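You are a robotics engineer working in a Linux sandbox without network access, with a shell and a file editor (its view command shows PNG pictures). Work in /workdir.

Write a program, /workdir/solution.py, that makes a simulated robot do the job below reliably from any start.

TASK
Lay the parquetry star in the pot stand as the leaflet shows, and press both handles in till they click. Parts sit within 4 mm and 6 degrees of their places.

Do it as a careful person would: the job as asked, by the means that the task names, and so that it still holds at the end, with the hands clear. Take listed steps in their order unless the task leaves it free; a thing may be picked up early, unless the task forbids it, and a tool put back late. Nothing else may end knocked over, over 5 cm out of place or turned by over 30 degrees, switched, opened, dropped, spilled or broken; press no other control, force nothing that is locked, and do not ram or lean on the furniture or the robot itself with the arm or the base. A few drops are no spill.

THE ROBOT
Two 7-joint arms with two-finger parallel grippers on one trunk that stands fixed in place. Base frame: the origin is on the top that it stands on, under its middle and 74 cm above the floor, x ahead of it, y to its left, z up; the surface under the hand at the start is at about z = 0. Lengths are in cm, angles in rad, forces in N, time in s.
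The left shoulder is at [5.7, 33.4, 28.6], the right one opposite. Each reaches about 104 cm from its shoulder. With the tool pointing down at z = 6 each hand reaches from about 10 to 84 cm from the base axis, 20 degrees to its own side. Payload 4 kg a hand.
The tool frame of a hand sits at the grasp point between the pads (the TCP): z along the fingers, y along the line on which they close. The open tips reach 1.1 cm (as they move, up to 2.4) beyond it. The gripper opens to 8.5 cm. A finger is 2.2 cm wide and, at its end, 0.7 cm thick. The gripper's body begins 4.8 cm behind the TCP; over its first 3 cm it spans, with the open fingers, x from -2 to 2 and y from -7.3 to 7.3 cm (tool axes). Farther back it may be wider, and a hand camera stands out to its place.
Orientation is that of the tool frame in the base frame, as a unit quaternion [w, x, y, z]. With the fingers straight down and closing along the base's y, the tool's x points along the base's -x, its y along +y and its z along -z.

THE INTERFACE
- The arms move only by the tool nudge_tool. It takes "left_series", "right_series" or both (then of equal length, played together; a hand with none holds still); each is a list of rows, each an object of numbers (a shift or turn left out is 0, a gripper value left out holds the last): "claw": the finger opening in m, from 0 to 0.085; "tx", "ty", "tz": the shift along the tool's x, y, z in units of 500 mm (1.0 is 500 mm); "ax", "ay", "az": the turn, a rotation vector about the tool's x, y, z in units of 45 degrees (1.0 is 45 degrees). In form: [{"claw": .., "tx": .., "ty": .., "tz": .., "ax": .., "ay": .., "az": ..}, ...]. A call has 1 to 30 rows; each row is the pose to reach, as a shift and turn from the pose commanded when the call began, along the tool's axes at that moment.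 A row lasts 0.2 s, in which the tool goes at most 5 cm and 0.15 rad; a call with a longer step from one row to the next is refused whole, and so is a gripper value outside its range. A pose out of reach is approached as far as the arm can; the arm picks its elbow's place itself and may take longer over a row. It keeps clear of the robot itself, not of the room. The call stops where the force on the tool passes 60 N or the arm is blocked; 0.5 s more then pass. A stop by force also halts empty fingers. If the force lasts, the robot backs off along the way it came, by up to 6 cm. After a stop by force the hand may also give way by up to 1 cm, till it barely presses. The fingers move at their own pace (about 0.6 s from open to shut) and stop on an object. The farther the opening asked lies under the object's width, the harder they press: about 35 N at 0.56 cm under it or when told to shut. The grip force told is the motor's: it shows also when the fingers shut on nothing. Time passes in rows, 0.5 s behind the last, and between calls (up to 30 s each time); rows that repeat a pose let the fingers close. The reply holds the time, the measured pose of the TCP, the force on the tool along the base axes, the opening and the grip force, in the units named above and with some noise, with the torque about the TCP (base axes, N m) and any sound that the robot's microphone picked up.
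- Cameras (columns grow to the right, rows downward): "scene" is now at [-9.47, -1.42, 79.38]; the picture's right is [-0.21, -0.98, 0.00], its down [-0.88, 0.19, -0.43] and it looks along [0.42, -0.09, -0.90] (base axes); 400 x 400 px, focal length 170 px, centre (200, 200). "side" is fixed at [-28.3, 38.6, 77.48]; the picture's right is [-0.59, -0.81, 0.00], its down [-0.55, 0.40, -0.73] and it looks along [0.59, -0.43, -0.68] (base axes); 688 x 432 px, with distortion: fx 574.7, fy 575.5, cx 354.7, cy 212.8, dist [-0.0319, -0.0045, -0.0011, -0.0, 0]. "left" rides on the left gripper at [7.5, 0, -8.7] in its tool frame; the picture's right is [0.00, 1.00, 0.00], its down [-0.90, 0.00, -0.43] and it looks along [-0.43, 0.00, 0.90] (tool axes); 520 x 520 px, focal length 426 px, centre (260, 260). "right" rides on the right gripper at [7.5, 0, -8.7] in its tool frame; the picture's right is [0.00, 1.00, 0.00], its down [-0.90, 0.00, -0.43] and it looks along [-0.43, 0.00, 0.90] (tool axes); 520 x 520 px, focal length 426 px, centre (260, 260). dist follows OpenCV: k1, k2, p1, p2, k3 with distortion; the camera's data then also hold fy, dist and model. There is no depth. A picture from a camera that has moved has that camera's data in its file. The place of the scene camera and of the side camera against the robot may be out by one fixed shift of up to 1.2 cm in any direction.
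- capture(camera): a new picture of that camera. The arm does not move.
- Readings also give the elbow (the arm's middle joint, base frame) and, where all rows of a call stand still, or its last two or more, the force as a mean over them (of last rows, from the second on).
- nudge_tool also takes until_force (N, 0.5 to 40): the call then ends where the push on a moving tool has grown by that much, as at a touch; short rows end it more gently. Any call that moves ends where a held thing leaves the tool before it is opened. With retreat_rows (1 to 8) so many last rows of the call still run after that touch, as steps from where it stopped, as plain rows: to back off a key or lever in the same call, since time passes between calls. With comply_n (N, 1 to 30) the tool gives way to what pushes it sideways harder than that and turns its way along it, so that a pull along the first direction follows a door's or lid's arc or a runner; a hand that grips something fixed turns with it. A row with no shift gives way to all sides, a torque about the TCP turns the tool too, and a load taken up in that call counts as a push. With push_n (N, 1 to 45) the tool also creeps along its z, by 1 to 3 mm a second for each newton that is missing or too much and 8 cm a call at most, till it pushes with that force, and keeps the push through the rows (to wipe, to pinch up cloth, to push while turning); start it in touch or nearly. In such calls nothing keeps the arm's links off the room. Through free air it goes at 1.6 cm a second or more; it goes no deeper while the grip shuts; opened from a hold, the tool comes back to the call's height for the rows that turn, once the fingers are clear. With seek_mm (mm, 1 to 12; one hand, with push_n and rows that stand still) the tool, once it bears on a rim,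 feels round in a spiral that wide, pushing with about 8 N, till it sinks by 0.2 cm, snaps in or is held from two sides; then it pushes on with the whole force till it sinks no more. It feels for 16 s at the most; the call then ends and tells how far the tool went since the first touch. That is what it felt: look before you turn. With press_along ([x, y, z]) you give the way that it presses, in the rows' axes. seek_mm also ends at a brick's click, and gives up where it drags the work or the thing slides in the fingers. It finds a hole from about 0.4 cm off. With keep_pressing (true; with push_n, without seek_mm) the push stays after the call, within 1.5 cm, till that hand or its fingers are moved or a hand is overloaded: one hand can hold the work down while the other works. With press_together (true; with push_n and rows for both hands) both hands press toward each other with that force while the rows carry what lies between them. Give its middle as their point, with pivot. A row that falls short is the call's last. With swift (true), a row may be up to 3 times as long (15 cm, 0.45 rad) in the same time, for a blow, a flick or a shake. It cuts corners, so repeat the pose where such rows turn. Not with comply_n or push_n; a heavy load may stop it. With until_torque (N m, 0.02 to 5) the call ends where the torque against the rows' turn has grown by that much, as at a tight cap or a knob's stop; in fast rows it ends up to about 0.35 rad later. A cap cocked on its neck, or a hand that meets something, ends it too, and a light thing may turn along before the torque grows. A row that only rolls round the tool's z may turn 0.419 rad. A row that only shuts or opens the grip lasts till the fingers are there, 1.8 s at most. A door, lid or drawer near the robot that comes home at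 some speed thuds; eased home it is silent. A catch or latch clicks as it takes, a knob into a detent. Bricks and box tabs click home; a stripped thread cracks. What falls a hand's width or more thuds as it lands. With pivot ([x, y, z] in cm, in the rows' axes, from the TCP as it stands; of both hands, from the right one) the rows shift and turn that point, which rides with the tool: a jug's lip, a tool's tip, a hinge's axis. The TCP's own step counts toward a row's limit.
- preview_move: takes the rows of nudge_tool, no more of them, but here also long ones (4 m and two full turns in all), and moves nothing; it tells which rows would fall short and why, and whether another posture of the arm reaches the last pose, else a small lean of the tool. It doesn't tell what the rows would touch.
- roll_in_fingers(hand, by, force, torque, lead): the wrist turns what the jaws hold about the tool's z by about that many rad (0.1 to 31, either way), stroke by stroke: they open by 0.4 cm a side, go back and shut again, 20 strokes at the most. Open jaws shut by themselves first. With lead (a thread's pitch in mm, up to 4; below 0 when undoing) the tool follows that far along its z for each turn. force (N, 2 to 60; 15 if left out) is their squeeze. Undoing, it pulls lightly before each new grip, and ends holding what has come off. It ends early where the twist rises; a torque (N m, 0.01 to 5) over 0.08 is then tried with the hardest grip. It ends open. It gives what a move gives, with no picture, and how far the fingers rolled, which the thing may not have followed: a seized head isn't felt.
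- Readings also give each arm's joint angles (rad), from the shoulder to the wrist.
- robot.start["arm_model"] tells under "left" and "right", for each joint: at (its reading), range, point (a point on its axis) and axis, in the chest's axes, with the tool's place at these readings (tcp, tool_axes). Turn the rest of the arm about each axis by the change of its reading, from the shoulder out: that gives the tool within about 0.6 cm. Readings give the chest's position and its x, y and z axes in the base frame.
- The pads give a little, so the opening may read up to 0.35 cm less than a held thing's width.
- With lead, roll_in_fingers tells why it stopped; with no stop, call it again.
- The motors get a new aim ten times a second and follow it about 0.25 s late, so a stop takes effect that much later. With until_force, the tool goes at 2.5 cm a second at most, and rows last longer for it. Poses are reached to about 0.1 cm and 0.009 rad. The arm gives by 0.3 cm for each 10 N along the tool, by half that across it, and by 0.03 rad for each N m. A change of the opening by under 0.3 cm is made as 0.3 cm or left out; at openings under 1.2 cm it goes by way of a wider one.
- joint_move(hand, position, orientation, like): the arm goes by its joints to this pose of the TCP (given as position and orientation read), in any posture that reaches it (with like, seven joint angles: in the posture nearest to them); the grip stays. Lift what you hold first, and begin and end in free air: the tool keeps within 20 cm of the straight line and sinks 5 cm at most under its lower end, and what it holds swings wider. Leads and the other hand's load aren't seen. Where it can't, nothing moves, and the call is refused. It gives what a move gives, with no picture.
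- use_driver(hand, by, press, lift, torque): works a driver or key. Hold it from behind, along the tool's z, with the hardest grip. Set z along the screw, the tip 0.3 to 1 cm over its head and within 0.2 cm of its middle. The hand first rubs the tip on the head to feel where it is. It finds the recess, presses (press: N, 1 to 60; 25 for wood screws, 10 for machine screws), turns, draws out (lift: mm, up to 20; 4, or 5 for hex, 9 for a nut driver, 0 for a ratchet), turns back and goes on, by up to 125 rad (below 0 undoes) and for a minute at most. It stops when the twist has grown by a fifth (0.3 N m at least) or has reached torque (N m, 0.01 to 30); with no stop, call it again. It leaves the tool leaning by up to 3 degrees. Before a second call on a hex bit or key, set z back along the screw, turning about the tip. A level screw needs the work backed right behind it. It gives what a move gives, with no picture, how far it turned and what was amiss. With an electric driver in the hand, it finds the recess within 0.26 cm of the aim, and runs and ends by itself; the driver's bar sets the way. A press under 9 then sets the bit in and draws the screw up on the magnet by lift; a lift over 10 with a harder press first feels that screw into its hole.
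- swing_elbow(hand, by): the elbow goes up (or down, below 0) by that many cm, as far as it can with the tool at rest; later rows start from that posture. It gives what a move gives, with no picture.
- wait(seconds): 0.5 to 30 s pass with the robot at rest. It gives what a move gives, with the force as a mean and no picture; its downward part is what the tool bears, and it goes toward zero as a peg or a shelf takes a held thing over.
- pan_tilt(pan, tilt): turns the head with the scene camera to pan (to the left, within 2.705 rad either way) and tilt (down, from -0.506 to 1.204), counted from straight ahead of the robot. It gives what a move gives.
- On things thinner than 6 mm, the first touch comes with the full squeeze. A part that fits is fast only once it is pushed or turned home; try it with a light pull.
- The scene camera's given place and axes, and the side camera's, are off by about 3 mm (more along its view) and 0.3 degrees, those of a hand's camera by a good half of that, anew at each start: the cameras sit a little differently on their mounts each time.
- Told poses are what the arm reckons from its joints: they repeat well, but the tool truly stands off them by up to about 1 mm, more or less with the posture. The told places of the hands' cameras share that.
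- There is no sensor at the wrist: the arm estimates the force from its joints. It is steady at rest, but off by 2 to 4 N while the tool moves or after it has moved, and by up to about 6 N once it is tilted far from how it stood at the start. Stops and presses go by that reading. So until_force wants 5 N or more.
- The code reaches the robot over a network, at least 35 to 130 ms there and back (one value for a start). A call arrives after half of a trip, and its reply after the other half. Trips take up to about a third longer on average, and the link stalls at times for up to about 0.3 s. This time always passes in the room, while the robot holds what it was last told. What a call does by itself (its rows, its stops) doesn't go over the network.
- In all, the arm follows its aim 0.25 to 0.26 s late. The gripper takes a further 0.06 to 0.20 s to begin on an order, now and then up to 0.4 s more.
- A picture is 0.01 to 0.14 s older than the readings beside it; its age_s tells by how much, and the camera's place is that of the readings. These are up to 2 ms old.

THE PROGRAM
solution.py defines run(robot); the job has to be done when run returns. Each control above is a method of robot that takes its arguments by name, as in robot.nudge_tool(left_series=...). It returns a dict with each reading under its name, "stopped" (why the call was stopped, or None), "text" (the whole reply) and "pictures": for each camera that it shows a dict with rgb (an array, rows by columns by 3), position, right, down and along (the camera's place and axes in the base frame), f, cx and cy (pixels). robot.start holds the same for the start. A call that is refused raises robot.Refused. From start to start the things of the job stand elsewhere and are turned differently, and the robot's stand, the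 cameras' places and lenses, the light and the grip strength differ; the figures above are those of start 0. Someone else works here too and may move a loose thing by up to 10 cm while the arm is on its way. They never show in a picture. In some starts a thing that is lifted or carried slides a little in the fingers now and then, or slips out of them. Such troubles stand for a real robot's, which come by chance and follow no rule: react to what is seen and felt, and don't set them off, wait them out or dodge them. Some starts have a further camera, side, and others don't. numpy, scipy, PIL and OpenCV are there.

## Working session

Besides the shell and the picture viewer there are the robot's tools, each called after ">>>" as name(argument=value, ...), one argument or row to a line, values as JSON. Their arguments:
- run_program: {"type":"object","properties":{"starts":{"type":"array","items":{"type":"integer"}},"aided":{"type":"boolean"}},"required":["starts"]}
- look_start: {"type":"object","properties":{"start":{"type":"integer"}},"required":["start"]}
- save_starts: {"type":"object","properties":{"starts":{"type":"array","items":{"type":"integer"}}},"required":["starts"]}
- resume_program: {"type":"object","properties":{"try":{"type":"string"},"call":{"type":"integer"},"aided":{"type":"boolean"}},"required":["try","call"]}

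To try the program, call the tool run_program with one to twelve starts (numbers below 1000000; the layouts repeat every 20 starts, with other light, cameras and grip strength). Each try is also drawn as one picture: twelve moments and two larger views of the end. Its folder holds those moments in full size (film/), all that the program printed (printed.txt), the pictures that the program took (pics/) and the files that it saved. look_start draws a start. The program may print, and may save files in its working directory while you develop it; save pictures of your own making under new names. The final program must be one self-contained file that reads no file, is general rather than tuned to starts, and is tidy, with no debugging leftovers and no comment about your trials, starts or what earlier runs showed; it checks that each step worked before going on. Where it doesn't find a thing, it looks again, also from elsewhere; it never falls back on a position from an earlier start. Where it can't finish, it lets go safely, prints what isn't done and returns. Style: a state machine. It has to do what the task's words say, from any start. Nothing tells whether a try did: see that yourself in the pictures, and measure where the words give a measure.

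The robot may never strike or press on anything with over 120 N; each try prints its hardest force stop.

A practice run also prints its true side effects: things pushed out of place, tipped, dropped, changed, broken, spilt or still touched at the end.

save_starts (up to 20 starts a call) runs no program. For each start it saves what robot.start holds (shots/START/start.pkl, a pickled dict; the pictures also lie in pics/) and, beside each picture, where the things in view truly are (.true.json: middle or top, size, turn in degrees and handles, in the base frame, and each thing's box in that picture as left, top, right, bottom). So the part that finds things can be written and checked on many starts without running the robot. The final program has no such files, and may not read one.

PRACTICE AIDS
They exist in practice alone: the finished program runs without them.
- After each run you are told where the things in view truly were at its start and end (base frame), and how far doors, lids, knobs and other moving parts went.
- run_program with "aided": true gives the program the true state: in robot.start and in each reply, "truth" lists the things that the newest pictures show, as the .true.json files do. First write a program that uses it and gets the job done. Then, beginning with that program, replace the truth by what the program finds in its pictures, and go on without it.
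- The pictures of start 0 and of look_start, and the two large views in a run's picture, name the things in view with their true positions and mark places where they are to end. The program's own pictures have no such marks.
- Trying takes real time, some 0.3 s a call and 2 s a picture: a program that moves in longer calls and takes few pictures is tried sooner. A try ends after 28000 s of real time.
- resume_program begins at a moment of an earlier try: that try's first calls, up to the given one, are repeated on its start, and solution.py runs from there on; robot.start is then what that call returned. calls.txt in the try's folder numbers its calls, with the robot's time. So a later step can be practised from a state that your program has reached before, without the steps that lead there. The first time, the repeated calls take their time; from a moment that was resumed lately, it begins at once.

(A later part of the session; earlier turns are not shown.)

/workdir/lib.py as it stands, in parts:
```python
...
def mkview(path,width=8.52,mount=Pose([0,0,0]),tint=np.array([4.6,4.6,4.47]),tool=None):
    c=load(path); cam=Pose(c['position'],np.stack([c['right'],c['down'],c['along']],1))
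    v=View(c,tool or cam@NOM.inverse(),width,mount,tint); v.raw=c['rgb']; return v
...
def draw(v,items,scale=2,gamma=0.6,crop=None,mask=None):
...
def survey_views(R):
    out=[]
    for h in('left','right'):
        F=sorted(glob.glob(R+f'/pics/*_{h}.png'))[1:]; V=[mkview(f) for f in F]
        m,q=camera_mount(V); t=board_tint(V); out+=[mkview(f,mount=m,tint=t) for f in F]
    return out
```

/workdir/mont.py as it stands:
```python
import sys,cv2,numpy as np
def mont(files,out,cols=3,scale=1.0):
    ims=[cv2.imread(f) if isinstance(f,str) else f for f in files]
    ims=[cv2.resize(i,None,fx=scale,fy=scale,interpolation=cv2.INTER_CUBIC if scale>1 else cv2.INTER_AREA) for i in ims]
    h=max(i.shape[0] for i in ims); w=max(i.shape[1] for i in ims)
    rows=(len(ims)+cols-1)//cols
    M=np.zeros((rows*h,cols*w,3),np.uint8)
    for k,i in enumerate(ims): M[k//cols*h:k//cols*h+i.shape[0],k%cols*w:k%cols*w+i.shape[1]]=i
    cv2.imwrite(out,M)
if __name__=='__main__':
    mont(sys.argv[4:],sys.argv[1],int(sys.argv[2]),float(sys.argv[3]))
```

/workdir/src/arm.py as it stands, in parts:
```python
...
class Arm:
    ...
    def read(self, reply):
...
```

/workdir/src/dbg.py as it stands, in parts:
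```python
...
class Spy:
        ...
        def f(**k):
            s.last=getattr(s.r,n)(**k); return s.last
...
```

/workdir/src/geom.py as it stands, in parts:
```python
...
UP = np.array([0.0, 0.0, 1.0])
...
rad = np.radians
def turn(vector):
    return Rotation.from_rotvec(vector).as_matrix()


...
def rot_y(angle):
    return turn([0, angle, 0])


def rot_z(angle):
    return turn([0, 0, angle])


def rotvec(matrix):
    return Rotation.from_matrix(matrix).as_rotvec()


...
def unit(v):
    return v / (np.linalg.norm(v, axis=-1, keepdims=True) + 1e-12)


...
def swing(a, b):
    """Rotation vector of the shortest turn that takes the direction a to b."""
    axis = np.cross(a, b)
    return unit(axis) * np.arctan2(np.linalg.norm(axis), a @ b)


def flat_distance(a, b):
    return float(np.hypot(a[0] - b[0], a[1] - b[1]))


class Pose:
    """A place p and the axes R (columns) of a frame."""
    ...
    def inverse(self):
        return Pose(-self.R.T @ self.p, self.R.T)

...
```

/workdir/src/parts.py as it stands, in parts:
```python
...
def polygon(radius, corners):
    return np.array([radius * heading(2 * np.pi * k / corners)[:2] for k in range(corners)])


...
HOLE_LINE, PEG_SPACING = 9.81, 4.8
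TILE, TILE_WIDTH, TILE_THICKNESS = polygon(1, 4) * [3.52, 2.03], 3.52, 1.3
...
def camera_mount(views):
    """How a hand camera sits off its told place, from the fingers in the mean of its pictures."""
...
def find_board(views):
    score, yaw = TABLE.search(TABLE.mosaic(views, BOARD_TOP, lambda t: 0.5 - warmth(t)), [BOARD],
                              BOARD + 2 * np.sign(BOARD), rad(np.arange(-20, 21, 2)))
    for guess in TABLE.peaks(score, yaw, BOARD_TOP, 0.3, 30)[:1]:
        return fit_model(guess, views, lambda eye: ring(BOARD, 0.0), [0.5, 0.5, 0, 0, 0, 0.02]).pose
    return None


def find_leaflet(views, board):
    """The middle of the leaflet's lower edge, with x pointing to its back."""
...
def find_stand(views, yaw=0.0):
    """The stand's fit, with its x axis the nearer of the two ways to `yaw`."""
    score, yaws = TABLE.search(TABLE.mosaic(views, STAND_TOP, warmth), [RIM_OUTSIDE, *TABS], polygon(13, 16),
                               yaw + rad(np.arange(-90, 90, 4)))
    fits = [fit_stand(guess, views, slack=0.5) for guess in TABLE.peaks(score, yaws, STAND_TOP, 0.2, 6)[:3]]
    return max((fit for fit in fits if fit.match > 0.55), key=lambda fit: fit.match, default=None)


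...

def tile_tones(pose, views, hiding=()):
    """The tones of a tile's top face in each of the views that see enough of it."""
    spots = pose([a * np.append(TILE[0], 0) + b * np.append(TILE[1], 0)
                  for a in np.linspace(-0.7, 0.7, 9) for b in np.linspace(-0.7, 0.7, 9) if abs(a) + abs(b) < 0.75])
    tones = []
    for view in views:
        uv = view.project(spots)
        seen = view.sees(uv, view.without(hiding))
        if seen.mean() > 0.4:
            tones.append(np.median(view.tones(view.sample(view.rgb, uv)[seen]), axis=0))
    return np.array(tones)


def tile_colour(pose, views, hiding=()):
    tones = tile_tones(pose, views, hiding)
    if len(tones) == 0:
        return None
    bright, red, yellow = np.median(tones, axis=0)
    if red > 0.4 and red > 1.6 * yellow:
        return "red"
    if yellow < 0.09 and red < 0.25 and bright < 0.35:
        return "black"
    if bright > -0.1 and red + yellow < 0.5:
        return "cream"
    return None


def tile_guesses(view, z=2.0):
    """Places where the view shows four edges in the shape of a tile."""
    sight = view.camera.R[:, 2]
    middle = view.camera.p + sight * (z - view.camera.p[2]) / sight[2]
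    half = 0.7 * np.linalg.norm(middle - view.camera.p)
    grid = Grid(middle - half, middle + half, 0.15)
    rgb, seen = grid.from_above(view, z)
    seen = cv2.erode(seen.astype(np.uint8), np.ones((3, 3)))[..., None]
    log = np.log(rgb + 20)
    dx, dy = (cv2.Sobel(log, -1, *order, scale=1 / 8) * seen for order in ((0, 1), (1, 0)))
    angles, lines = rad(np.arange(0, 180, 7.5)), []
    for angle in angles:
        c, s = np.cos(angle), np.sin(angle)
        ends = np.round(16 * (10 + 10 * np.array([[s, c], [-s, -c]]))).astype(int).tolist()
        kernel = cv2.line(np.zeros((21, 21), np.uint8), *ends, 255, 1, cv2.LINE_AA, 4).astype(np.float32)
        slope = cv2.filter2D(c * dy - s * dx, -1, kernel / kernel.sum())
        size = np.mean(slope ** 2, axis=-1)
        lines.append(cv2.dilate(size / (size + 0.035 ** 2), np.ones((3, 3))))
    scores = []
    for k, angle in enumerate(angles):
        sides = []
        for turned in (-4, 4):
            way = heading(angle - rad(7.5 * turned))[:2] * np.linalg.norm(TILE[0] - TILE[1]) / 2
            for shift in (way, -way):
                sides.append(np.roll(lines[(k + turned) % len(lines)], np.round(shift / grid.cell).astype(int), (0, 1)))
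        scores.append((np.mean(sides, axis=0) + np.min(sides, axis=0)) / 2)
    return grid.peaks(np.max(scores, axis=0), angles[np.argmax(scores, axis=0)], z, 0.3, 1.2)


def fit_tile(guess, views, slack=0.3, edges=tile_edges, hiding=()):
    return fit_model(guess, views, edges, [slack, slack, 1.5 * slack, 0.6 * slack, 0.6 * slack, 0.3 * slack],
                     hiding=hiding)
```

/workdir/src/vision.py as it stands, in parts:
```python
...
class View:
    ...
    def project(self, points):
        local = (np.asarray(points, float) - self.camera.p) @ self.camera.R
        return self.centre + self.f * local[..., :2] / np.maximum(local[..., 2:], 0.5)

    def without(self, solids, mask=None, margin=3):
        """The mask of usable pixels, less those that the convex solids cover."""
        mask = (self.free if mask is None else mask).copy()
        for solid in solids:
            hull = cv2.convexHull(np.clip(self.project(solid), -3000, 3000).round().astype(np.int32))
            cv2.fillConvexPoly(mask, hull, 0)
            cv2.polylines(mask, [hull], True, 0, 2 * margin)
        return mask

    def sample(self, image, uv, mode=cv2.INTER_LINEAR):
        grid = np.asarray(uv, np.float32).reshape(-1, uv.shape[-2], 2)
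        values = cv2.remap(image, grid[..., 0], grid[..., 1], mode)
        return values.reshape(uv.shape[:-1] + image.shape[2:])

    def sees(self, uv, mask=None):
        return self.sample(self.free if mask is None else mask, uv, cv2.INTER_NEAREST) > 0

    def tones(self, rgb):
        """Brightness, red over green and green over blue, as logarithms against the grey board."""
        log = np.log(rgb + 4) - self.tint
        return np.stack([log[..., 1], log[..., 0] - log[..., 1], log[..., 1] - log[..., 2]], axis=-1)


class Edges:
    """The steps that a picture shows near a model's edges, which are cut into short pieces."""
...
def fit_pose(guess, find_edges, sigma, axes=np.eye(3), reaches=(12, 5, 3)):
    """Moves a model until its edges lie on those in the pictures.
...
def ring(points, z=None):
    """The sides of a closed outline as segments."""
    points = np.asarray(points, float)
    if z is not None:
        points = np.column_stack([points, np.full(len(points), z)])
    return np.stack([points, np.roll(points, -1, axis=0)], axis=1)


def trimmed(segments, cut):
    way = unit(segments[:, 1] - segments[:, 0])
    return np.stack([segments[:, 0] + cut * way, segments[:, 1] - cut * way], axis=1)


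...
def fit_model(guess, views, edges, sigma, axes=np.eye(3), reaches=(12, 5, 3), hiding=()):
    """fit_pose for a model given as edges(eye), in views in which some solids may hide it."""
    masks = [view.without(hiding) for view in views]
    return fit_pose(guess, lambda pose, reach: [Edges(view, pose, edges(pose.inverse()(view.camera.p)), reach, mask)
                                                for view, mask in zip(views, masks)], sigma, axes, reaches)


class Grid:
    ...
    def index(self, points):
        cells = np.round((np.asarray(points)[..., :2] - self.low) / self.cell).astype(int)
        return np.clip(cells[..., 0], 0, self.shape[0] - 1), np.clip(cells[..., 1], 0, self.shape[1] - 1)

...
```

```bash
cd /workdir && cat > t7.py <<'EOF'
from lib import *
import re,ast
def alltruth(s):
    txt=open('all.txt').read().split('===')[s%20+1]; out=[]
    for m in re.finditer(r'^   ([a-z ]+) (\[.*?\]) (\[.*?\]) (\S+) (\S+)',txt,re.M): out.append(dict(name=m[1],centre=ast.literal_eval(m[2]),yaw=float(m[4]),tilt=float(m[5])))
    return out
if __name__=='__main__':
 for s in (101,104,106,109,112,114,117,119):
    t0=time.time(); V=survey_views(f'runs/007_start{s}'); T=alltruth(s); g=lambda n:[t for t in T if n in t['name']]
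    b=find_board(V); l=find_leaflet(V,b); f=find_stand(V); st=g('stand')[0]['centre']; L=(g('leaflet')+[dict(centre=[0,0],yaw=0)])[0]
    print(s,'leaf',l([9.65,0,0])[:2]-L['centre'][:2],round(np.degrees(l.yaw)-L['yaw']-90,1),'stand',f.pose.p-st,round(f.match,2),round(time.time()-t0,1))
    found=[];rej=[];n=0
    for v in V:
        for gs in tile_guesses(v):
            if l.inverse()(gs.p)[0]>-1 and abs(l.inverse()(gs.p)[1])<30: continue
            if any(flat_distance(gs.p,x[0].pose.p)<2.5 for x in found): continue
            n+=1
            W=[w for w in V if w.sees(w.project(gs.p[None]))[0]]
            if not W: continue
            ft=fit_tile(gs,W); c=tile_colour(ft.pose,W)
            (found if ft.match>.55 and c else rej).append((ft,c,len(W)))
    tl=g('diamond'); used=set()
    for ft,c,k in found:
        P=ft.pose([0,0,-.65]); i=int(np.argmin([flat_distance(P,t['centre']) for t in tl])); t=tl[i]; used.add(i)
        bad=flat_distance(P,t['centre'])>.3 or c not in t['name'] or abs(np.degrees(ft.pose.tilt)-t['tilt'])>6 or abs(P[2]-t['centre'][2])>.35 or ft.match<.7
        if bad: print('   ',c,t['name'],P,P-t['centre'],round(np.degrees(ft.pose.tilt)),t['tilt'],round(ft.match,2),round(ft.shown,2),k,tile_tones(ft.pose,V).round(2).tolist())
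    print('  n',n,'found',len(found),'missed',[t for i,t in enumerate(tl) if i not in used],'rej',sorted([round(r[0].match,2) for r in rej])[-3:],round(time.time()-t0,1))
EOF
python t7.py
```

```text
101 leaf [0.17 0.13] 0.5 stand [-0.02 -0.    0.73] 0.87 1.4
    black red diamond [43.44 21.29  1.04] [ 2.64  2.59 -0.56] 17 0.0 0.64 1.0 2 [[-0.11999999731779099, -0.019999999552965164, 0.0], [-0.800000011920929, -0.03999999910593033, 0.019999999552965164]]
    black red diamond [43.22 24.55  1.73] [2.42 5.85 0.13] 7 0.0 0.55 1.0 2 [[-0.23000000417232513, -0.019999999552965164, 0.009999999776482582], [-0.4699999988079071, -0.03999999910593033, -0.0]]
    cream cream diamond [46.33  8.58  1.44] [-0.07 -0.02  0.14] 12 20.0 0.9 1.0 2 [[0.33000001311302185, 0.15000000596046448, 0.23000000417232513], [0.47999998927116394, 0.14000000059604645, 0.20999999344348907]]
    red red diamond [ 41.78 -21.65   1.29] [ 0.08 -0.05 -0.31] 7 0.0 0.96 1.0 2 [[-1.350000023841858, 1.2100000381469727, 0.4099999964237213], [-0.6299999952316284, 0.9399999976158142, 0.23999999463558197]]
    cream cream diamond [ 23.12 -28.83   1.07] [-0.08 -0.13 -0.53] 8 0.0 0.88 0.81 2 [[0.4300000071525574, 0.14000000059604645, 0.20000000298023224], [0.6200000047683716, 0.12999999523162842, 0.1599999964237213]]
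  n 129 found 14 missed [] rej [0.69, 0.69, 0.75] 6.1
104 leaf [0.1  0.05] -0.5 stand [-0.04  0.02  0.89] 0.9 1.0
    red red diamond [22.9  13.67  1.03] [-0.3  -0.03 -0.57] 11 0.0 0.96 1.0 1 [[-0.4300000071525574, 0.8100000023841858, 0.10000000149011612]]
    black black diamond [ 45.7  -34.34   1.05] [-0.1   0.26 -0.45] 7 27.0 0.77 1.0 2 [[-1.4600000381469727, 0.10000000149011612, 0.07000000029802322], [-1.5399999618530273, 0.10999999940395355, 0.05000000074505806]]
    red black diamond [ 31.7  -19.52   1.83] [-0.3   7.58  0.23] 6 0.0 0.57 1.0 2 [[-0.6200000047683716, 0.4399999976158142, 0.18000000715255737], [-0.3799999952316284, 0.38999998569488525, 0.17000000178813934]]
    cream cream diamond [ 22.97 -33.53   1.35] [-0.23  0.17 -0.25] 14 0.0 0.99 1.0 1 [[0.6000000238418579, 0.14000000059604645, 0.17000000178813934]]
    black red diamond [ 30.02 -44.23   1.28] [-2.38 -7.83 -0.32] 7 0.0 0.66 1.0 1 [[-0.3700000047683716, 0.03999999910593033, 0.05999999865889549]]
  n 130 found 14 missed [] rej [0.71, 0.72, 0.78] 5.2
106 leaf [-0.02  0.08] -0.1 stand [-0.14  0.18  0.69] 0.87 1.0
    cream cream diamond [31.34 27.94  1.25] [-0.06  0.34  0.55] 7 0.0 0.99 1.0 1 [[0.38999998569488525, 0.15000000596046448, 0.17000000178813934], [0.25, 0.15000000596046448, 0.20999999344348907]]
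    red red diamond [18.25  9.06  1.59] [ 0.05  0.36 -0.01] 9 0.0 0.95 1.0 1 [[-0.4000000059604645, 0.7699999809265137, 0.09000000357627869]]
    red red diamond [26.99  2.41  1.53] [-0.01  0.31 -0.07] 5 0.0 0.94 1.0 1 [[-0.1599999964237213, 0.6100000143051147, 0.029999999329447746]]
    black black diamond [18.04  1.81  1.34] [-0.16  0.31 -0.26] 3 0.0 0.84 0.85 2 [[-0.36000001430511475, 0.07999999821186066, -0.05000000074505806], [-0.7799999713897705, 0.10000000149011612, -0.029999999329447746]]
    black red diamond [32.94 18.33  1.  ] [-5.36  0.13 -0.6 ] 9 0.0 0.6 0.88 2 [[-0.12999999523162842, -0.0, -0.0], [-0.20000000298023224, -0.009999999776482582, -0.0]]
    red red diamond [ 26.82 -39.11   1.51] [-0.18  0.19 -0.09] 8 0.0 0.89 0.71 2 [[-0.699999988079071, 1.1100000143051147, 0.30000001192092896], [-0.1899999976158142, 0.6600000262260437, 0.05000000074505806]]
    cream cream diamond [ 18.12 -38.48   1.6 ] [-0.08  0.22  0.  ] 7 0.0 0.91 1.0 1 [[0.6200000047683716, 0.14000000059604645, 0.18000000715255737]]
    black black diamond [ 26.76 -31.75   1.34] [-0.24  0.35 -0.26] 17 0.0 0.95 1.0 1 [[-0.11999999731779099, 0.07999999821186066, -0.05000000074505806]]
  n 120 found 13 missed [] rej [0.66, 0.67, 0.7] 5.1
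109 leaf [61.83  5.01] -88.7 stand [ 0.05 -0.05  0.92] 0.88 1.0
    red red diamond [41.93 41.46  1.31] [ 0.03 -0.04  0.01] 3 11.0 0.94 1.0 1 [[-1.2599999904632568, 1.2200000286102295, 0.38999998569488525]]
    red red diamond [18.93 28.86  1.46] [ 0.03 -0.04 -0.14] 6 0.0 0.82 1.0 1 [[-0.3199999928474426, 0.7400000095367432, 0.07999999821186066]]
    black black diamond [ 32.   -12.01   1.95] [-0.    0.09  0.35] 2 0.0 0.93 0.96 2 [[-1.0399999618530273, 0.11999999731779099, -0.0], [-0.1899999976158142, 0.05999999865889549, -0.05999999865889549]]
    cream cream diamond [ 22.94 -18.71   1.34] [-0.26 -0.01 -0.26] 14 0.0 0.99 1.0 1 [[0.6100000143051147, 0.14000000059604645, 0.1899999976158142]]
    red red diamond [ 23.04 -11.39   1.31] [-0.16  0.11 -0.29] 8 0.0 0.95 1.0 1 [[-0.17000000178813934, 0.6700000166893005, 0.03999999910593033]]
    black red diamond [ 29.24 -29.27   1.9 ] [-2.76 -9.97  0.3 ] 6 0.0 0.68 0.83 2 [[-0.47999998927116394, -0.029999999329447746, 0.009999999776482582], [-0.20999999344348907, -0.019999999552965164, -0.0]]
  n 123 found 13 missed [] rej [0.68, 0.71, 0.75] 5.1
112 leaf [0.01 0.1 ] -0.3 stand [-0.1   0.03  0.81] 0.83 1.2
    black red diamond [33.05 26.73  1.51] [-8.55  2.23  0.21] 7 14.0 0.76 0.93 2 [[-0.14000000059604645, -0.0, 0.0], [-0.47999998927116394, -0.019999999552965164, 0.009999999776482582]]
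    cream cream diamond [26.82 19.41  1.3 ] [-0.18  0.11 -0.3 ] 14 0.0 0.99 1.0 1 [[0.3100000023841858, 0.12999999523162842, 0.1899999976158142]]
    black black diamond [17.86 11.46  1.24] [-0.34 -0.04 -0.36] 7 0.0 0.96 1.0 1 [[-0.4300000071525574, 0.07000000029802322, -0.019999999552965164]]
    black red diamond [26.45  4.14  1.66] [-0.55 -7.96  0.06] 1 0.0 0.71 1.0 1 [[0.11999999731779099, 0.1899999976158142, 0.019999999552965164]]
    black black diamond [20.55  0.82  1.57] [  2.35 -10.68  -0.03] 10 0.0 0.56 1.0 1 [[-0.019999999552965164, 0.1899999976158142, 0.019999999552965164], [-0.18000000715255737, 0.3100000023841858, 0.10000000149011612]]
    black black diamond [ 35.81 -28.74   1.14] [ 0.01 -0.04 -0.46] 0 0.0 0.92 1.0 2 [[-1.2899999618530273, 0.10999999940395355, 0.019999999552965164], [-0.49000000953674316, 0.07999999821186066, -0.019999999552965164]]
    red red diamond [ 35.8  -21.47   1.07] [ 0.    0.03 -0.53] 3 0.0 0.88 1.0 2 [[-0.9200000166893005, 0.9200000166893005, 0.20999999344348907], [-0.49000000953674316, 0.8299999833106995, 0.17000000178813934]]
    black black diamond [ 26.42 -14.17   1.58] [-0.58  7.93 -0.02] 4 0.0 0.83 1.0 1 [[-0.4699999988079071, 0.47999998927116394, 0.3100000023841858], [0.07999999821186066, 0.20000000298023224, 0.029999999329447746]]
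    black black diamond [ 36.08 -36.35   0.96] [ 0.28 -7.65 -0.64] 8 0.0 0.68 1.0 2 [[-0.3799999952316284, -0.009999999776482582, 0.019999999552965164], [-0.20999999344348907, 0.0, 0.009999999776482582]]
    black black diamond [ 37.32 -32.11   1.85] [ 1.52 -3.41  0.25] 3 0.0 0.59 1.0 2 [[-0.20999999344348907, -0.009999999776482582, 0.009999999776482582], [-0.07000000029802322, -0.0, 0.0]]
    black red diamond [ 27.02 -25.86   1.29] [ 0.02  3.44 -0.31] 10 0.0 0.57 1.0 1 [[-0.27000001072883606, -0.0, 0.019999999552965164]]
    red red diamond [ 26.9  -29.38   1.03] [-0.1  -0.08 -0.57] 4 0.0 0.89 0.75 2 [[-0.8299999833106995, 0.9599999785423279, 0.25], [-0.15000000596046448, 0.5600000023841858, 0.05000000074505806]]
    black cream diamond [ 22.17 -31.13   1.35] [ 3.97 -2.43 -0.25] 10 0.0 0.56 1.0 1 [[-0.23000000417232513, -0.009999999776482582, 0.019999999552965164], [-0.019999999552965164, -0.0, 0.009999999776482582]]
  n 139 found 20 missed [] rej [0.68, 0.71, 0.77] 5.8
114 leaf [0.13 0.21] 0.6 stand [ 0.01 -0.02  0.75] 0.89 1.0
    cream cream diamond [35.8  27.06  1.18] [-0.1  -0.04 -0.02] 3 10.0 0.97 1.0 2 [[0.4300000071525574, 0.12999999523162842, 0.1899999976158142], [0.07000000029802322, 0.12999999523162842, 0.2199999988079071]]
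    red red diamond [45.93 14.35  1.37] [-0.07 -0.05 -0.03] 16 23.0 0.89 1.0 2 [[-1.0299999713897705, 1.1200000047683716, 0.46000000834465027], [-1.3300000429153442, 1.1699999570846558, 0.3799999952316284]]
    cream cream diamond [45.07  6.11  1.5 ] [-0.03 -0.09 -0.1 ] 12 0.0 0.78 1.0 2 [[0.49000000953674316, 0.14000000059604645, 0.1899999976158142], [0.5299999713897705, 0.15000000596046448, 0.20000000298023224]]
    black black diamond [27.63  7.94  1.48] [-0.27 -0.06 -0.12] 11 0.0 0.94 1.0 1 [[-0.10999999940395355, 0.05000000074505806, -0.05000000074505806]]
    cream cream diamond [ 23.05 -33.54   1.24] [-0.15  0.16 -0.36] 14 0.0 0.98 1.0 1 [[0.6399999856948853, 0.14000000059604645, 0.1599999964237213]]
    red red diamond [ 32.01 -34.24   1.64] [0.01 0.06 0.04] 7 0.0 0.96 0.83 2 [[-0.8399999737739563, 1.0299999713897705, 0.33000001311302185], [-0.10999999940395355, 0.5799999833106995, 0.03999999910593033]]
  n 116 found 12 missed [] rej [0.67, 0.71, 0.72] 5.1
117 leaf [ 0.16 -0.27] -0.6 stand [0.   0.1  0.74] 0.95 1.2
    cream cream diamond [35.33 38.31  1.35] [0.13 0.11 0.65] 3 0.0 0.99 1.0 1 [[0.5400000214576721, 0.14000000059604645, 0.18000000715255737]]
    cream cream diamond [40.94 16.61  1.48] [ 0.14  0.11 -0.12] 8 0.0 0.8 1.0 2 [[0.6100000143051147, 0.14000000059604645, 0.1899999976158142], [0.2199999988079071, 0.14000000059604645, 0.20999999344348907]]
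    black black diamond [22.57 25.91  1.38] [-0.13  0.21 -0.22] 8 0.0 0.92 1.0 1 [[-0.25999999046325684, 0.07999999821186066, -0.029999999329447746]]
    red red diamond [ 40.28 -16.05   1.61] [-0.52  0.45  0.01] 7 0.0 0.69 0.79 2 [[-0.8399999737739563, 0.9700000286102295, 0.20999999344348907], [-0.699999988079071, 0.9700000286102295, 0.23999999463558197]]
    black black diamond [ 42.87 -23.76   1.86] [-0.13  0.24  0.26] 9 0.0 0.83 1.0 2 [[-1.690000057220459, 0.10000000149011612, 0.009999999776482582], [-0.9700000286102295, 0.10000000149011612, 0.0]]
    red red diamond [ 31.9  -24.22   1.41] [-0.1   0.08 -0.19] 7 0.0 0.97 1.0 1 [[-0.8299999833106995, 0.9900000095367432, 0.23000000417232513], [-0.3400000035762787, 0.7099999785423279, 0.10000000149011612]]
    black red diamond [39.17 -5.08  1.28] [-1.63 11.42 -0.32] 14 0.0 0.56 1.0 2 [[-0.18000000715255737, 0.03999999910593033, 0.029999999329447746], [-0.27000001072883606, 0.029999999329447746, 0.07000000029802322]]
    black red diamond [ 29.5  -33.92   1.28] [-2.5  -9.62 -0.32] 5 0.0 0.57 1.0 1 [[-0.3199999928474426, 0.009999999776482582, 0.029999999329447746]]
  n 106 found 14 missed [] rej [0.68, 0.69, 0.74] 7.1
119 leaf [0.19 0.45] 0.2 stand [0.02 0.06 0.77] 0.92 1.5
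    cream cream diamond [31.91 24.17  1.23] [-0.09 -0.13 -0.37] 12 0.0 0.71 1.0 2 [[0.7200000286102295, 0.11999999731779099, 0.1599999964237213], [0.4099999964237213, 0.11999999731779099, 0.18000000715255737]]
    red red diamond [37.77 -5.77  1.72] [-3.03 10.73  0.12] 21 0.0 0.55 1.0 2 [[-0.3700000047683716, 0.46000000834465027, 0.25], [-0.3700000047683716, 0.4099999964237213, 0.2199999988079071]]
    red red diamond [34.15 10.04  1.48] [ 2.15 -7.06 -0.12] 8 0.0 0.62 0.77 3 [[-0.46000000834465027, 0.46000000834465027, 0.25], [-0.41999998688697815, 0.2800000011920929, 0.09000000357627869], [-0.6600000262260437, 0.5199999809265137, 0.25999999046325684]]
    black red diamond [ 34.62 -28.22   1.5 ] [-1.58 -3.62 -0.1 ] 6 0.0 0.55 1.0 2 [[-0.3700000047683716, -0.019999999552965164, -0.009999999776482582], [0.11999999731779099, 0.0, 0.0]]
  n 152 found 15 missed [] rej [0.63, 0.65, 0.66] 6.5
```

```bash
cd /workdir && cat > t8.py <<'EOF'
from t7 import *
def standout(pose,views):
    S=trimmed(ring(TILE,0.),.6); t=np.linspace(0,1,9)[:,None,None]; mid=(S[:,0]*(1-t)+S[:,1]*t).transpose(1,0,2); out=np.cross(unit(S[:,1]-S[:,0]),UP)[:,None]
    res=[]
    for v in views:
        ui=np.concatenate([v.project(pose(mid-k*out)) for k in(.35,.6)],1); uo=np.concatenate([v.project(pose(mid+k*out)) for k in(.25,.5)],1)
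        ok=v.sees(ui)&v.sees(uo); d=(v.tones(v.sample(v.rgb,ui))-v.tones(v.sample(v.rgb,uo)))*[.3,1,1]
        res.append([np.linalg.norm(np.median(x[o],0)) if o.mean()>.4 else np.nan for x,o in zip(d,ok)])
    return np.nanmax(res,0)
rows=[]
for s in (101,104,106,109,112,114,117,119):
    V=survey_views(f'runs/007_start{s}'); T=alltruth(s); tl=[t for t in T if 'diamond' in t['name']]
    b=find_board(V); l=find_leaflet(V,b); st=find_stand(V).pose
    for v in V:
        for gs in tile_guesses(v):
            if l.inverse()(gs.p)[0]>-1 and abs(l.inverse()(gs.p)[1])<30: continue
            W=[w for w in V if w.sees(w.project(gs.p[None]))[0]]
            if not W: continue
            ft=fit_model(gs,W,tile_edges,[.3,.3,.45,.1,.1,.1]); c=tile_colour(ft.pose,W)
            if not c: continue
            P=ft.pose([0,0,-.65]); t=min(tl,key=lambda t:flat_distance(P,t['centre'])); d=flat_distance(P,t['centre'])
            tn=tile_tones(ft.pose,W); m=np.median(tn,0); so=np.sort(standout(ft.pose,W))
            rows.append((s,c,d,c in t['name'],ft.match,m[1]-m[2],so,flat_distance(P,st.p)))
for c in('black','red','cream'):
    for name,sel in(('true',lambda r:r[2]<.7 and r[3]),('false',lambda r:r[2]>2.5 or not r[3])):
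        R=[r for r in rows if r[1]==c and sel(r)]
        if R: print(c,name,len(R),'match',np.percentile([r[4] for r in R],[0,5,95,100]),'r-y',np.percentile([r[5] for r in R],[0,5,95,100]),'so0',np.nanpercentile([r[6][0] for r in R],[0,5,95,100]),'so1',np.nanpercentile([r[6][1] for r in R],[0,5,95,100]))
for r in rows:
    if (r[2]>.7 or not r[3]) and r[4]>.55 and r[6][0]>.05: print(r[0],r[1],np.array([r[2],r[4],r[5],r[7]]),r[6])
EOF
python t8.py
```

```text
black true 52 match [0.76 0.82 0.97 0.97] r-y [0.04 0.07 0.13 0.14] so0 [0.08 0.08 0.32 0.36] so1 [0.09 0.09 0.38 0.43]
black false 491 match [0.12 0.23 0.54 0.77] r-y [-0.05 -0.03  0.04  0.22] so0 [0.   0.   0.03 0.21] so1 [0.   0.01 0.11 0.69]
red true 98 match [0.41 0.81 0.97 0.98] r-y [0.55 0.59 0.81 0.84] so0 [0.04 0.38 1.01 1.08] so1 [0.08 0.56 1.21 1.23]
red false 22 match [0.38 0.38 0.66 0.67] r-y [0.16 0.16 0.24 0.24] so0 [0.02 0.02 0.14 0.16] so1 [0.02 0.03 0.2  0.27]
cream true 51 match [0.71 0.75 0.99 0.99] r-y [-0.07 -0.07 -0.03 -0.02] so0 [0.11 0.23 0.35 0.36] so1 [0.23 0.26 0.38 0.42]
cream false 11 match [0.26 0.26 0.49 0.49] r-y [-0.06 -0.05  0.19  0.19] so0 [0.01 0.01 0.06 0.06] so1 [0.02 0.02 0.08 0.08]
101 black [ 3.7   0.7  -0.04 28.6 ] [0.16 0.18 0.62 1.16]
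101 black [ 3.55  0.68 -0.04 28.47] [0.18 0.42 0.62 1.29]
106 red [14.37  0.57  0.18  8.42] [0.09 0.17 0.3  0.36]
106 red [11.7   0.56  0.21  8.38] [0.16 0.19 0.2  0.24]
106 red [11.7   0.57  0.21  8.43] [0.13 0.2  0.25 0.25]
109 black [10.35  0.63 -0.03 34.34] [0.09 0.25 0.61 0.67]
117 red [ 0.72  0.69  0.76 18.12] [0.07 0.86 1.01 1.03]
117 black [ 9.76  0.61 -0.01 33.9 ] [0.05 0.07 0.2  0.42]
119 red [ 7.36  0.59  0.21 10.23] [0.14 0.19 0.43 0.71]
```

```bash
cd /workdir && python - <<'EOF'
s=open('src/parts.py').read()
a=s.index('def tile_tones'); b=s.index('def tile_guesses')
s=s[:a]+'''def tile_colour(pose, views, hiding=()):
    """The colour of most of the face of a tile at this pose, or None."""
    spots = pose([a * np.append(TILE[0], 0) + b * np.append(TILE[1], 0)
                  for a in np.linspace(-0.7, 0.7, 9) for b in np.linspace(-0.7, 0.7, 9) if abs(a) + abs(b) < 0.75])
    tones = []
    for view in views:
        uv = view.project(spots)
        tones += list(view.tones(view.sample(cv2.blur(view.rgb, (5, 5)), uv))[view.sees(uv, view.without(hiding))])
    if len(tones) < 10:
        return None
    bright, red, yellow = np.transpose(tones)
    shares = {"red": (red - yellow > 0.38) & (red > 0.42),
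              "black": (abs(red - yellow - 0.11) < 0.085) & (red < 0.24) & (bright < 0.4),
              "cream": (abs(red - yellow + 0.05) < 0.075) & (abs(red + yellow - 0.34) < 0.16) & (bright > -0.45)}
    colour = max(shares, key=lambda name: shares[name].mean())
    return colour if shares[colour].mean() > 0.6 else None


def stands_out(pose, views):
    """Whether a tile at this pose differs from what lies beside it along all the sides that are seen."""
    sides = trimmed(ring(TILE, 0.0), 0.6)
    along = sides[:, 1:] - sides[:, :1]
    spots, out = sides[:, :1] + np.linspace(0, 1, 9)[:, None] * along, np.cross(unit(along), UP)
    contrast = np.full(4, -1.0)
    for view in views:
        inner, outer = (np.hstack([view.project(pose(spots + k * out)) for k in ks]) for ks in ((-.35, -.6), (.25, .5)))
        steps = (view.tones(view.sample(view.rgb, inner)) - view.tones(view.sample(view.rgb, outer))) * [0.3, 1, 1]
        for k, seen in enumerate(view.sees(inner) & view.sees(outer)):
            if seen.mean() > 0.4:
                contrast[k] = max(contrast[k], np.linalg.norm(np.median(steps[k][seen], axis=0)))
    return np.all(np.abs(contrast) > 0.045)


'''+s[b:]
s+='''

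def rod(start, end, radius, corners=14):
    """Points on the two end circles of a cylinder."""
    start, end = np.array(start, float), np.array(end, float)
    circle = ring(polygon(radius, corners), 0.0)[:, 0] @ turn(swing(UP, unit(end - start))).T
    return np.vstack([start + circle, end + circle])


def handle_solids(D):
    bar = np.vstack([rod((0, -3.5, 0), (0, 3.5, 0), D['bar']-D['ch']), rod((0, -3.5+D['ch'], 0), (0, 3.5-D['ch'], 0), D['bar'])])
    legs = [rod((0, y, low), (0, y, high), radius) for y in (-PEG_SPACING / 2, PEG_SPACING / 2)
            for low, high, radius in ((D['c1'], 0, D['post']), (D['c0'], D['c1'], D['collar']), (D['end'], D['c0'], D['peg']))]
    return [bar, *legs]


HD = dict(bar=.65, ch=.15, post=.4, collar=.62, c0=-2.85, c1=-2.6, end=-3.95, peg=.25)
HANDLE = handle_solids(HD)


def silhouette(solids, eye):
    """The outline of convex solids as seen from `eye`, as segments with the solids on their left."""
    axes = turn(swing(UP, unit(np.vstack(solids).mean(axis=0) - eye)))

    def flat(points):
        local = (points - eye) @ axes
        return (100 * local[..., :2] / local[..., 2:]).astype(np.float32)

    hulls = [solid[cv2.convexHull(flat(solid), returnPoints=False)[::-1, 0]] for solid in solids]
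    edges = []
    for hull in hulls:
        others = [flat(other) for other in hulls if other is not hull]
        for a, b in ring(hull):
            cuts = np.linspace(a, b, 2 + int(np.linalg.norm(b - a) / 0.6))
            edges += [pair for pair in zip(cuts, cuts[1:]) if all(
                cv2.pointPolygonTest(other, flat(np.mean(pair, axis=0)).tolist(), True) < -0.3 for other in others)]
    return np.array(edges)


def brassness(tones):
    return np.clip((tones[..., 2] - tones[..., 1] - 0.15) / 0.3, 0, 1)
'''
open('src/parts.py','w').write(s)
EOF
cat > t9.py <<'EOF'
from t7 import *
ims=[]
for s in (101,104,106,109,112,114,117,119):
    V=survey_views(f'runs/007_start{s}'); T=alltruth(s)
    for t in T:
        if 'handle' in t['name']:
            P=np.array(t['centre']); v=min((w for w in V if w.sees(w.project(P[None]))[0]),key=lambda w:flat_distance(w.camera.p,P),default=V[0])
            a=draw(v,[],2,crop=(P,95)); raw=v.raw; v.raw=np.repeat(255*brassness(v.tones(v.rgb))[...,None],3,2); b=draw(v,[],2,1,crop=(P,95)); v.raw=raw
            ims+=[a,b]
mont(ims,'v/a.png',8)
EOF
python t9.py
```

```text
(no output)
```

View /workdir/v/a.png

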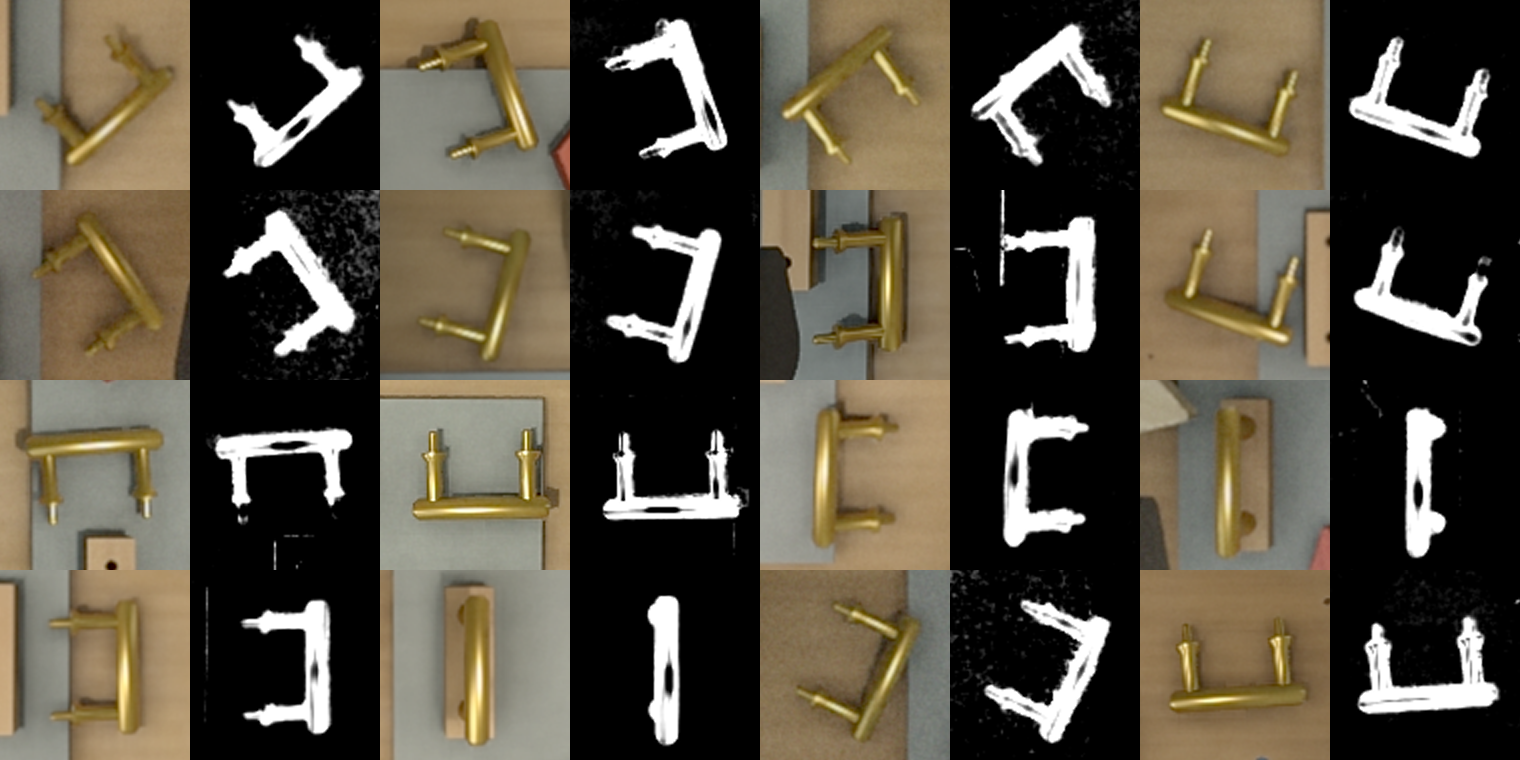

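```bash
cd /workdir && cat >> src/parts.py <<'EOF'


def handle_overlap(pose, view, brass):
    """How well a handle at this pose covers the brass pixels about it, and only those."""
    covered = (view.without([pose(solid) for solid in HANDLE], margin=0) == 0) & (view.free > 0)
    near = cv2.dilate(covered.astype(np.uint8), np.ones((31, 31))) > 0
    return (covered & brass).sum() / max(1, (covered | brass & near).sum())


def fit_handle(guess, views, sigma=(0.4, 0.4, 0.4, 0.2, 0.2, 0.2), axes=np.eye(3), reaches=(10, 5, 3)):
    images = [brassness(view.tones(view.rgb)) for view in views]

    def find_edges(pose, reach):
        outlines = [silhouette(HANDLE, pose.inverse()(view.camera.p)) for view in views]
        return [Edges(view, pose, outline, reach, image=shown) for view, outline, image in zip(views, outlines, images)
                for shown in ((image, None) if reach > 4 else (None,))]

    return fit_pose(guess, find_edges, sigma, axes, reaches)
EOF
python - <<'EOF'
s=open('/workdir/src/vision.py').read()
s=s.replace("            cv2.polylines(mask, [hull], True, 0, 2 * margin)\n","            cv2.polylines(mask, [hull], True, 0, max(1, 2 * margin))\n")
open('/workdir/src/vision.py','w').write(s)
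EOF
cat > t10.py <<'EOF'
from t7 import *
def hpose(c,yaw,tilt):
    R=rot_z(rad(yaw))@rot_y(rad(tilt)); return Pose(np.array(c)+R[:,2]*1.65,R)
R3='runs/003_start0/pics/';R5='runs/005_start16/pics/'
V3=[mkview(R3+k+'_right') for k in('002','004','007','013','015')]; m3,q=camera_mount(V3); t3=np.median(np.log(V3[0].rgb[5:40,100:400].reshape(-1,3)+4),0)
V5=[mkview(R5+k+'_right') for k in('028','046','000')]; m5,q=camera_mount(V5); print(m5.p,q); t5=np.median(np.log(mkview(R5+'042_right').rgb[5:100,300:400].reshape(-1,3)+4),0)
if __name__=='__main__':
  ims=[]
  H=[t for t in alltruth(16) if 'handle' in t['name']]; print(H)
  h=min(H,key=lambda t:t['centre'][1])
  for v,g in ((mkview(R3+'013_right',mount=m3,tint=t3),hpose([29.3,-47.8,.6],-20,91)),(mkview(R5+'046_right',mount=m5,tint=t5),hpose(h['centre'],h['yaw'],h['tilt']))):
    f=fit_handle(g,[v]); d=g.inverse()@f.pose; print(f.pose.p-g.p,np.degrees(rotvec(d.R)),f.match,f.spread)
    ims.append(draw(v,[(f.pose(silhouette(HANDLE,f.pose.inverse()(v.camera.p))),(0,255,0))],4,crop=(g([0,0,-1.3]),400)))
  for k in('060','062'):
    v=mkview(R5+k+'_right',7.0,mount=m5,tint=t5); g=Pose(v.tool([0.2,0,1.48]),rot_z(v.tool.yaw))
    f=fit_handle(g,[v],(.2,.03,.2,.01,.1,.01),v.tool.R); d=v.tool.inverse()@f.pose; print(d.p,np.degrees(rotvec(g.R.T@f.pose.R)),f.match,f.spread)
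    ims.append(draw(v,[(f.pose(silhouette(HANDLE,f.pose.inverse()(v.camera.p))),(0,255,0))],3,crop=(g([0,0,-1.3]),400))[200:650])
  mont(ims,'v/a.png',2)
EOF
python t10.py
```

```text
[-0.3  -0.09  0.11] 0.9637570908941866
[{'name': 'bar handle', 'centre': [37.9, -44.1, 0.6], 'yaw': -95.0, 'tilt': 91.0}, {'name': 'bar handle', 'centre': [40.9, 32.5, 1.5], 'yaw': -68.0, 'tilt': 91.0}]
[ 0.1  -0.02 -0.21] [-1.09  4.05  1.52] 0.7237821013546211 [0.02 0.01 0.03 0.01 0.01 0.  ]
[ 0.05  0.05 -0.07] [-0.15 -0.78 -0.28] 0.7873161020996918 [0.01 0.04 0.03 0.01 0.01 0.  ]
[ 0.08 -0.    1.79] [-0.49  1.07 -0.51] 0.7855160351078503 [0.02 0.02 0.04 0.01 0.01 0.  ]
[0.14 0.   1.66] [-0.15  0.42  0.01] 0.8197850910857514 [0.03 0.02 0.04 0.01 0.01 0.  ]
```

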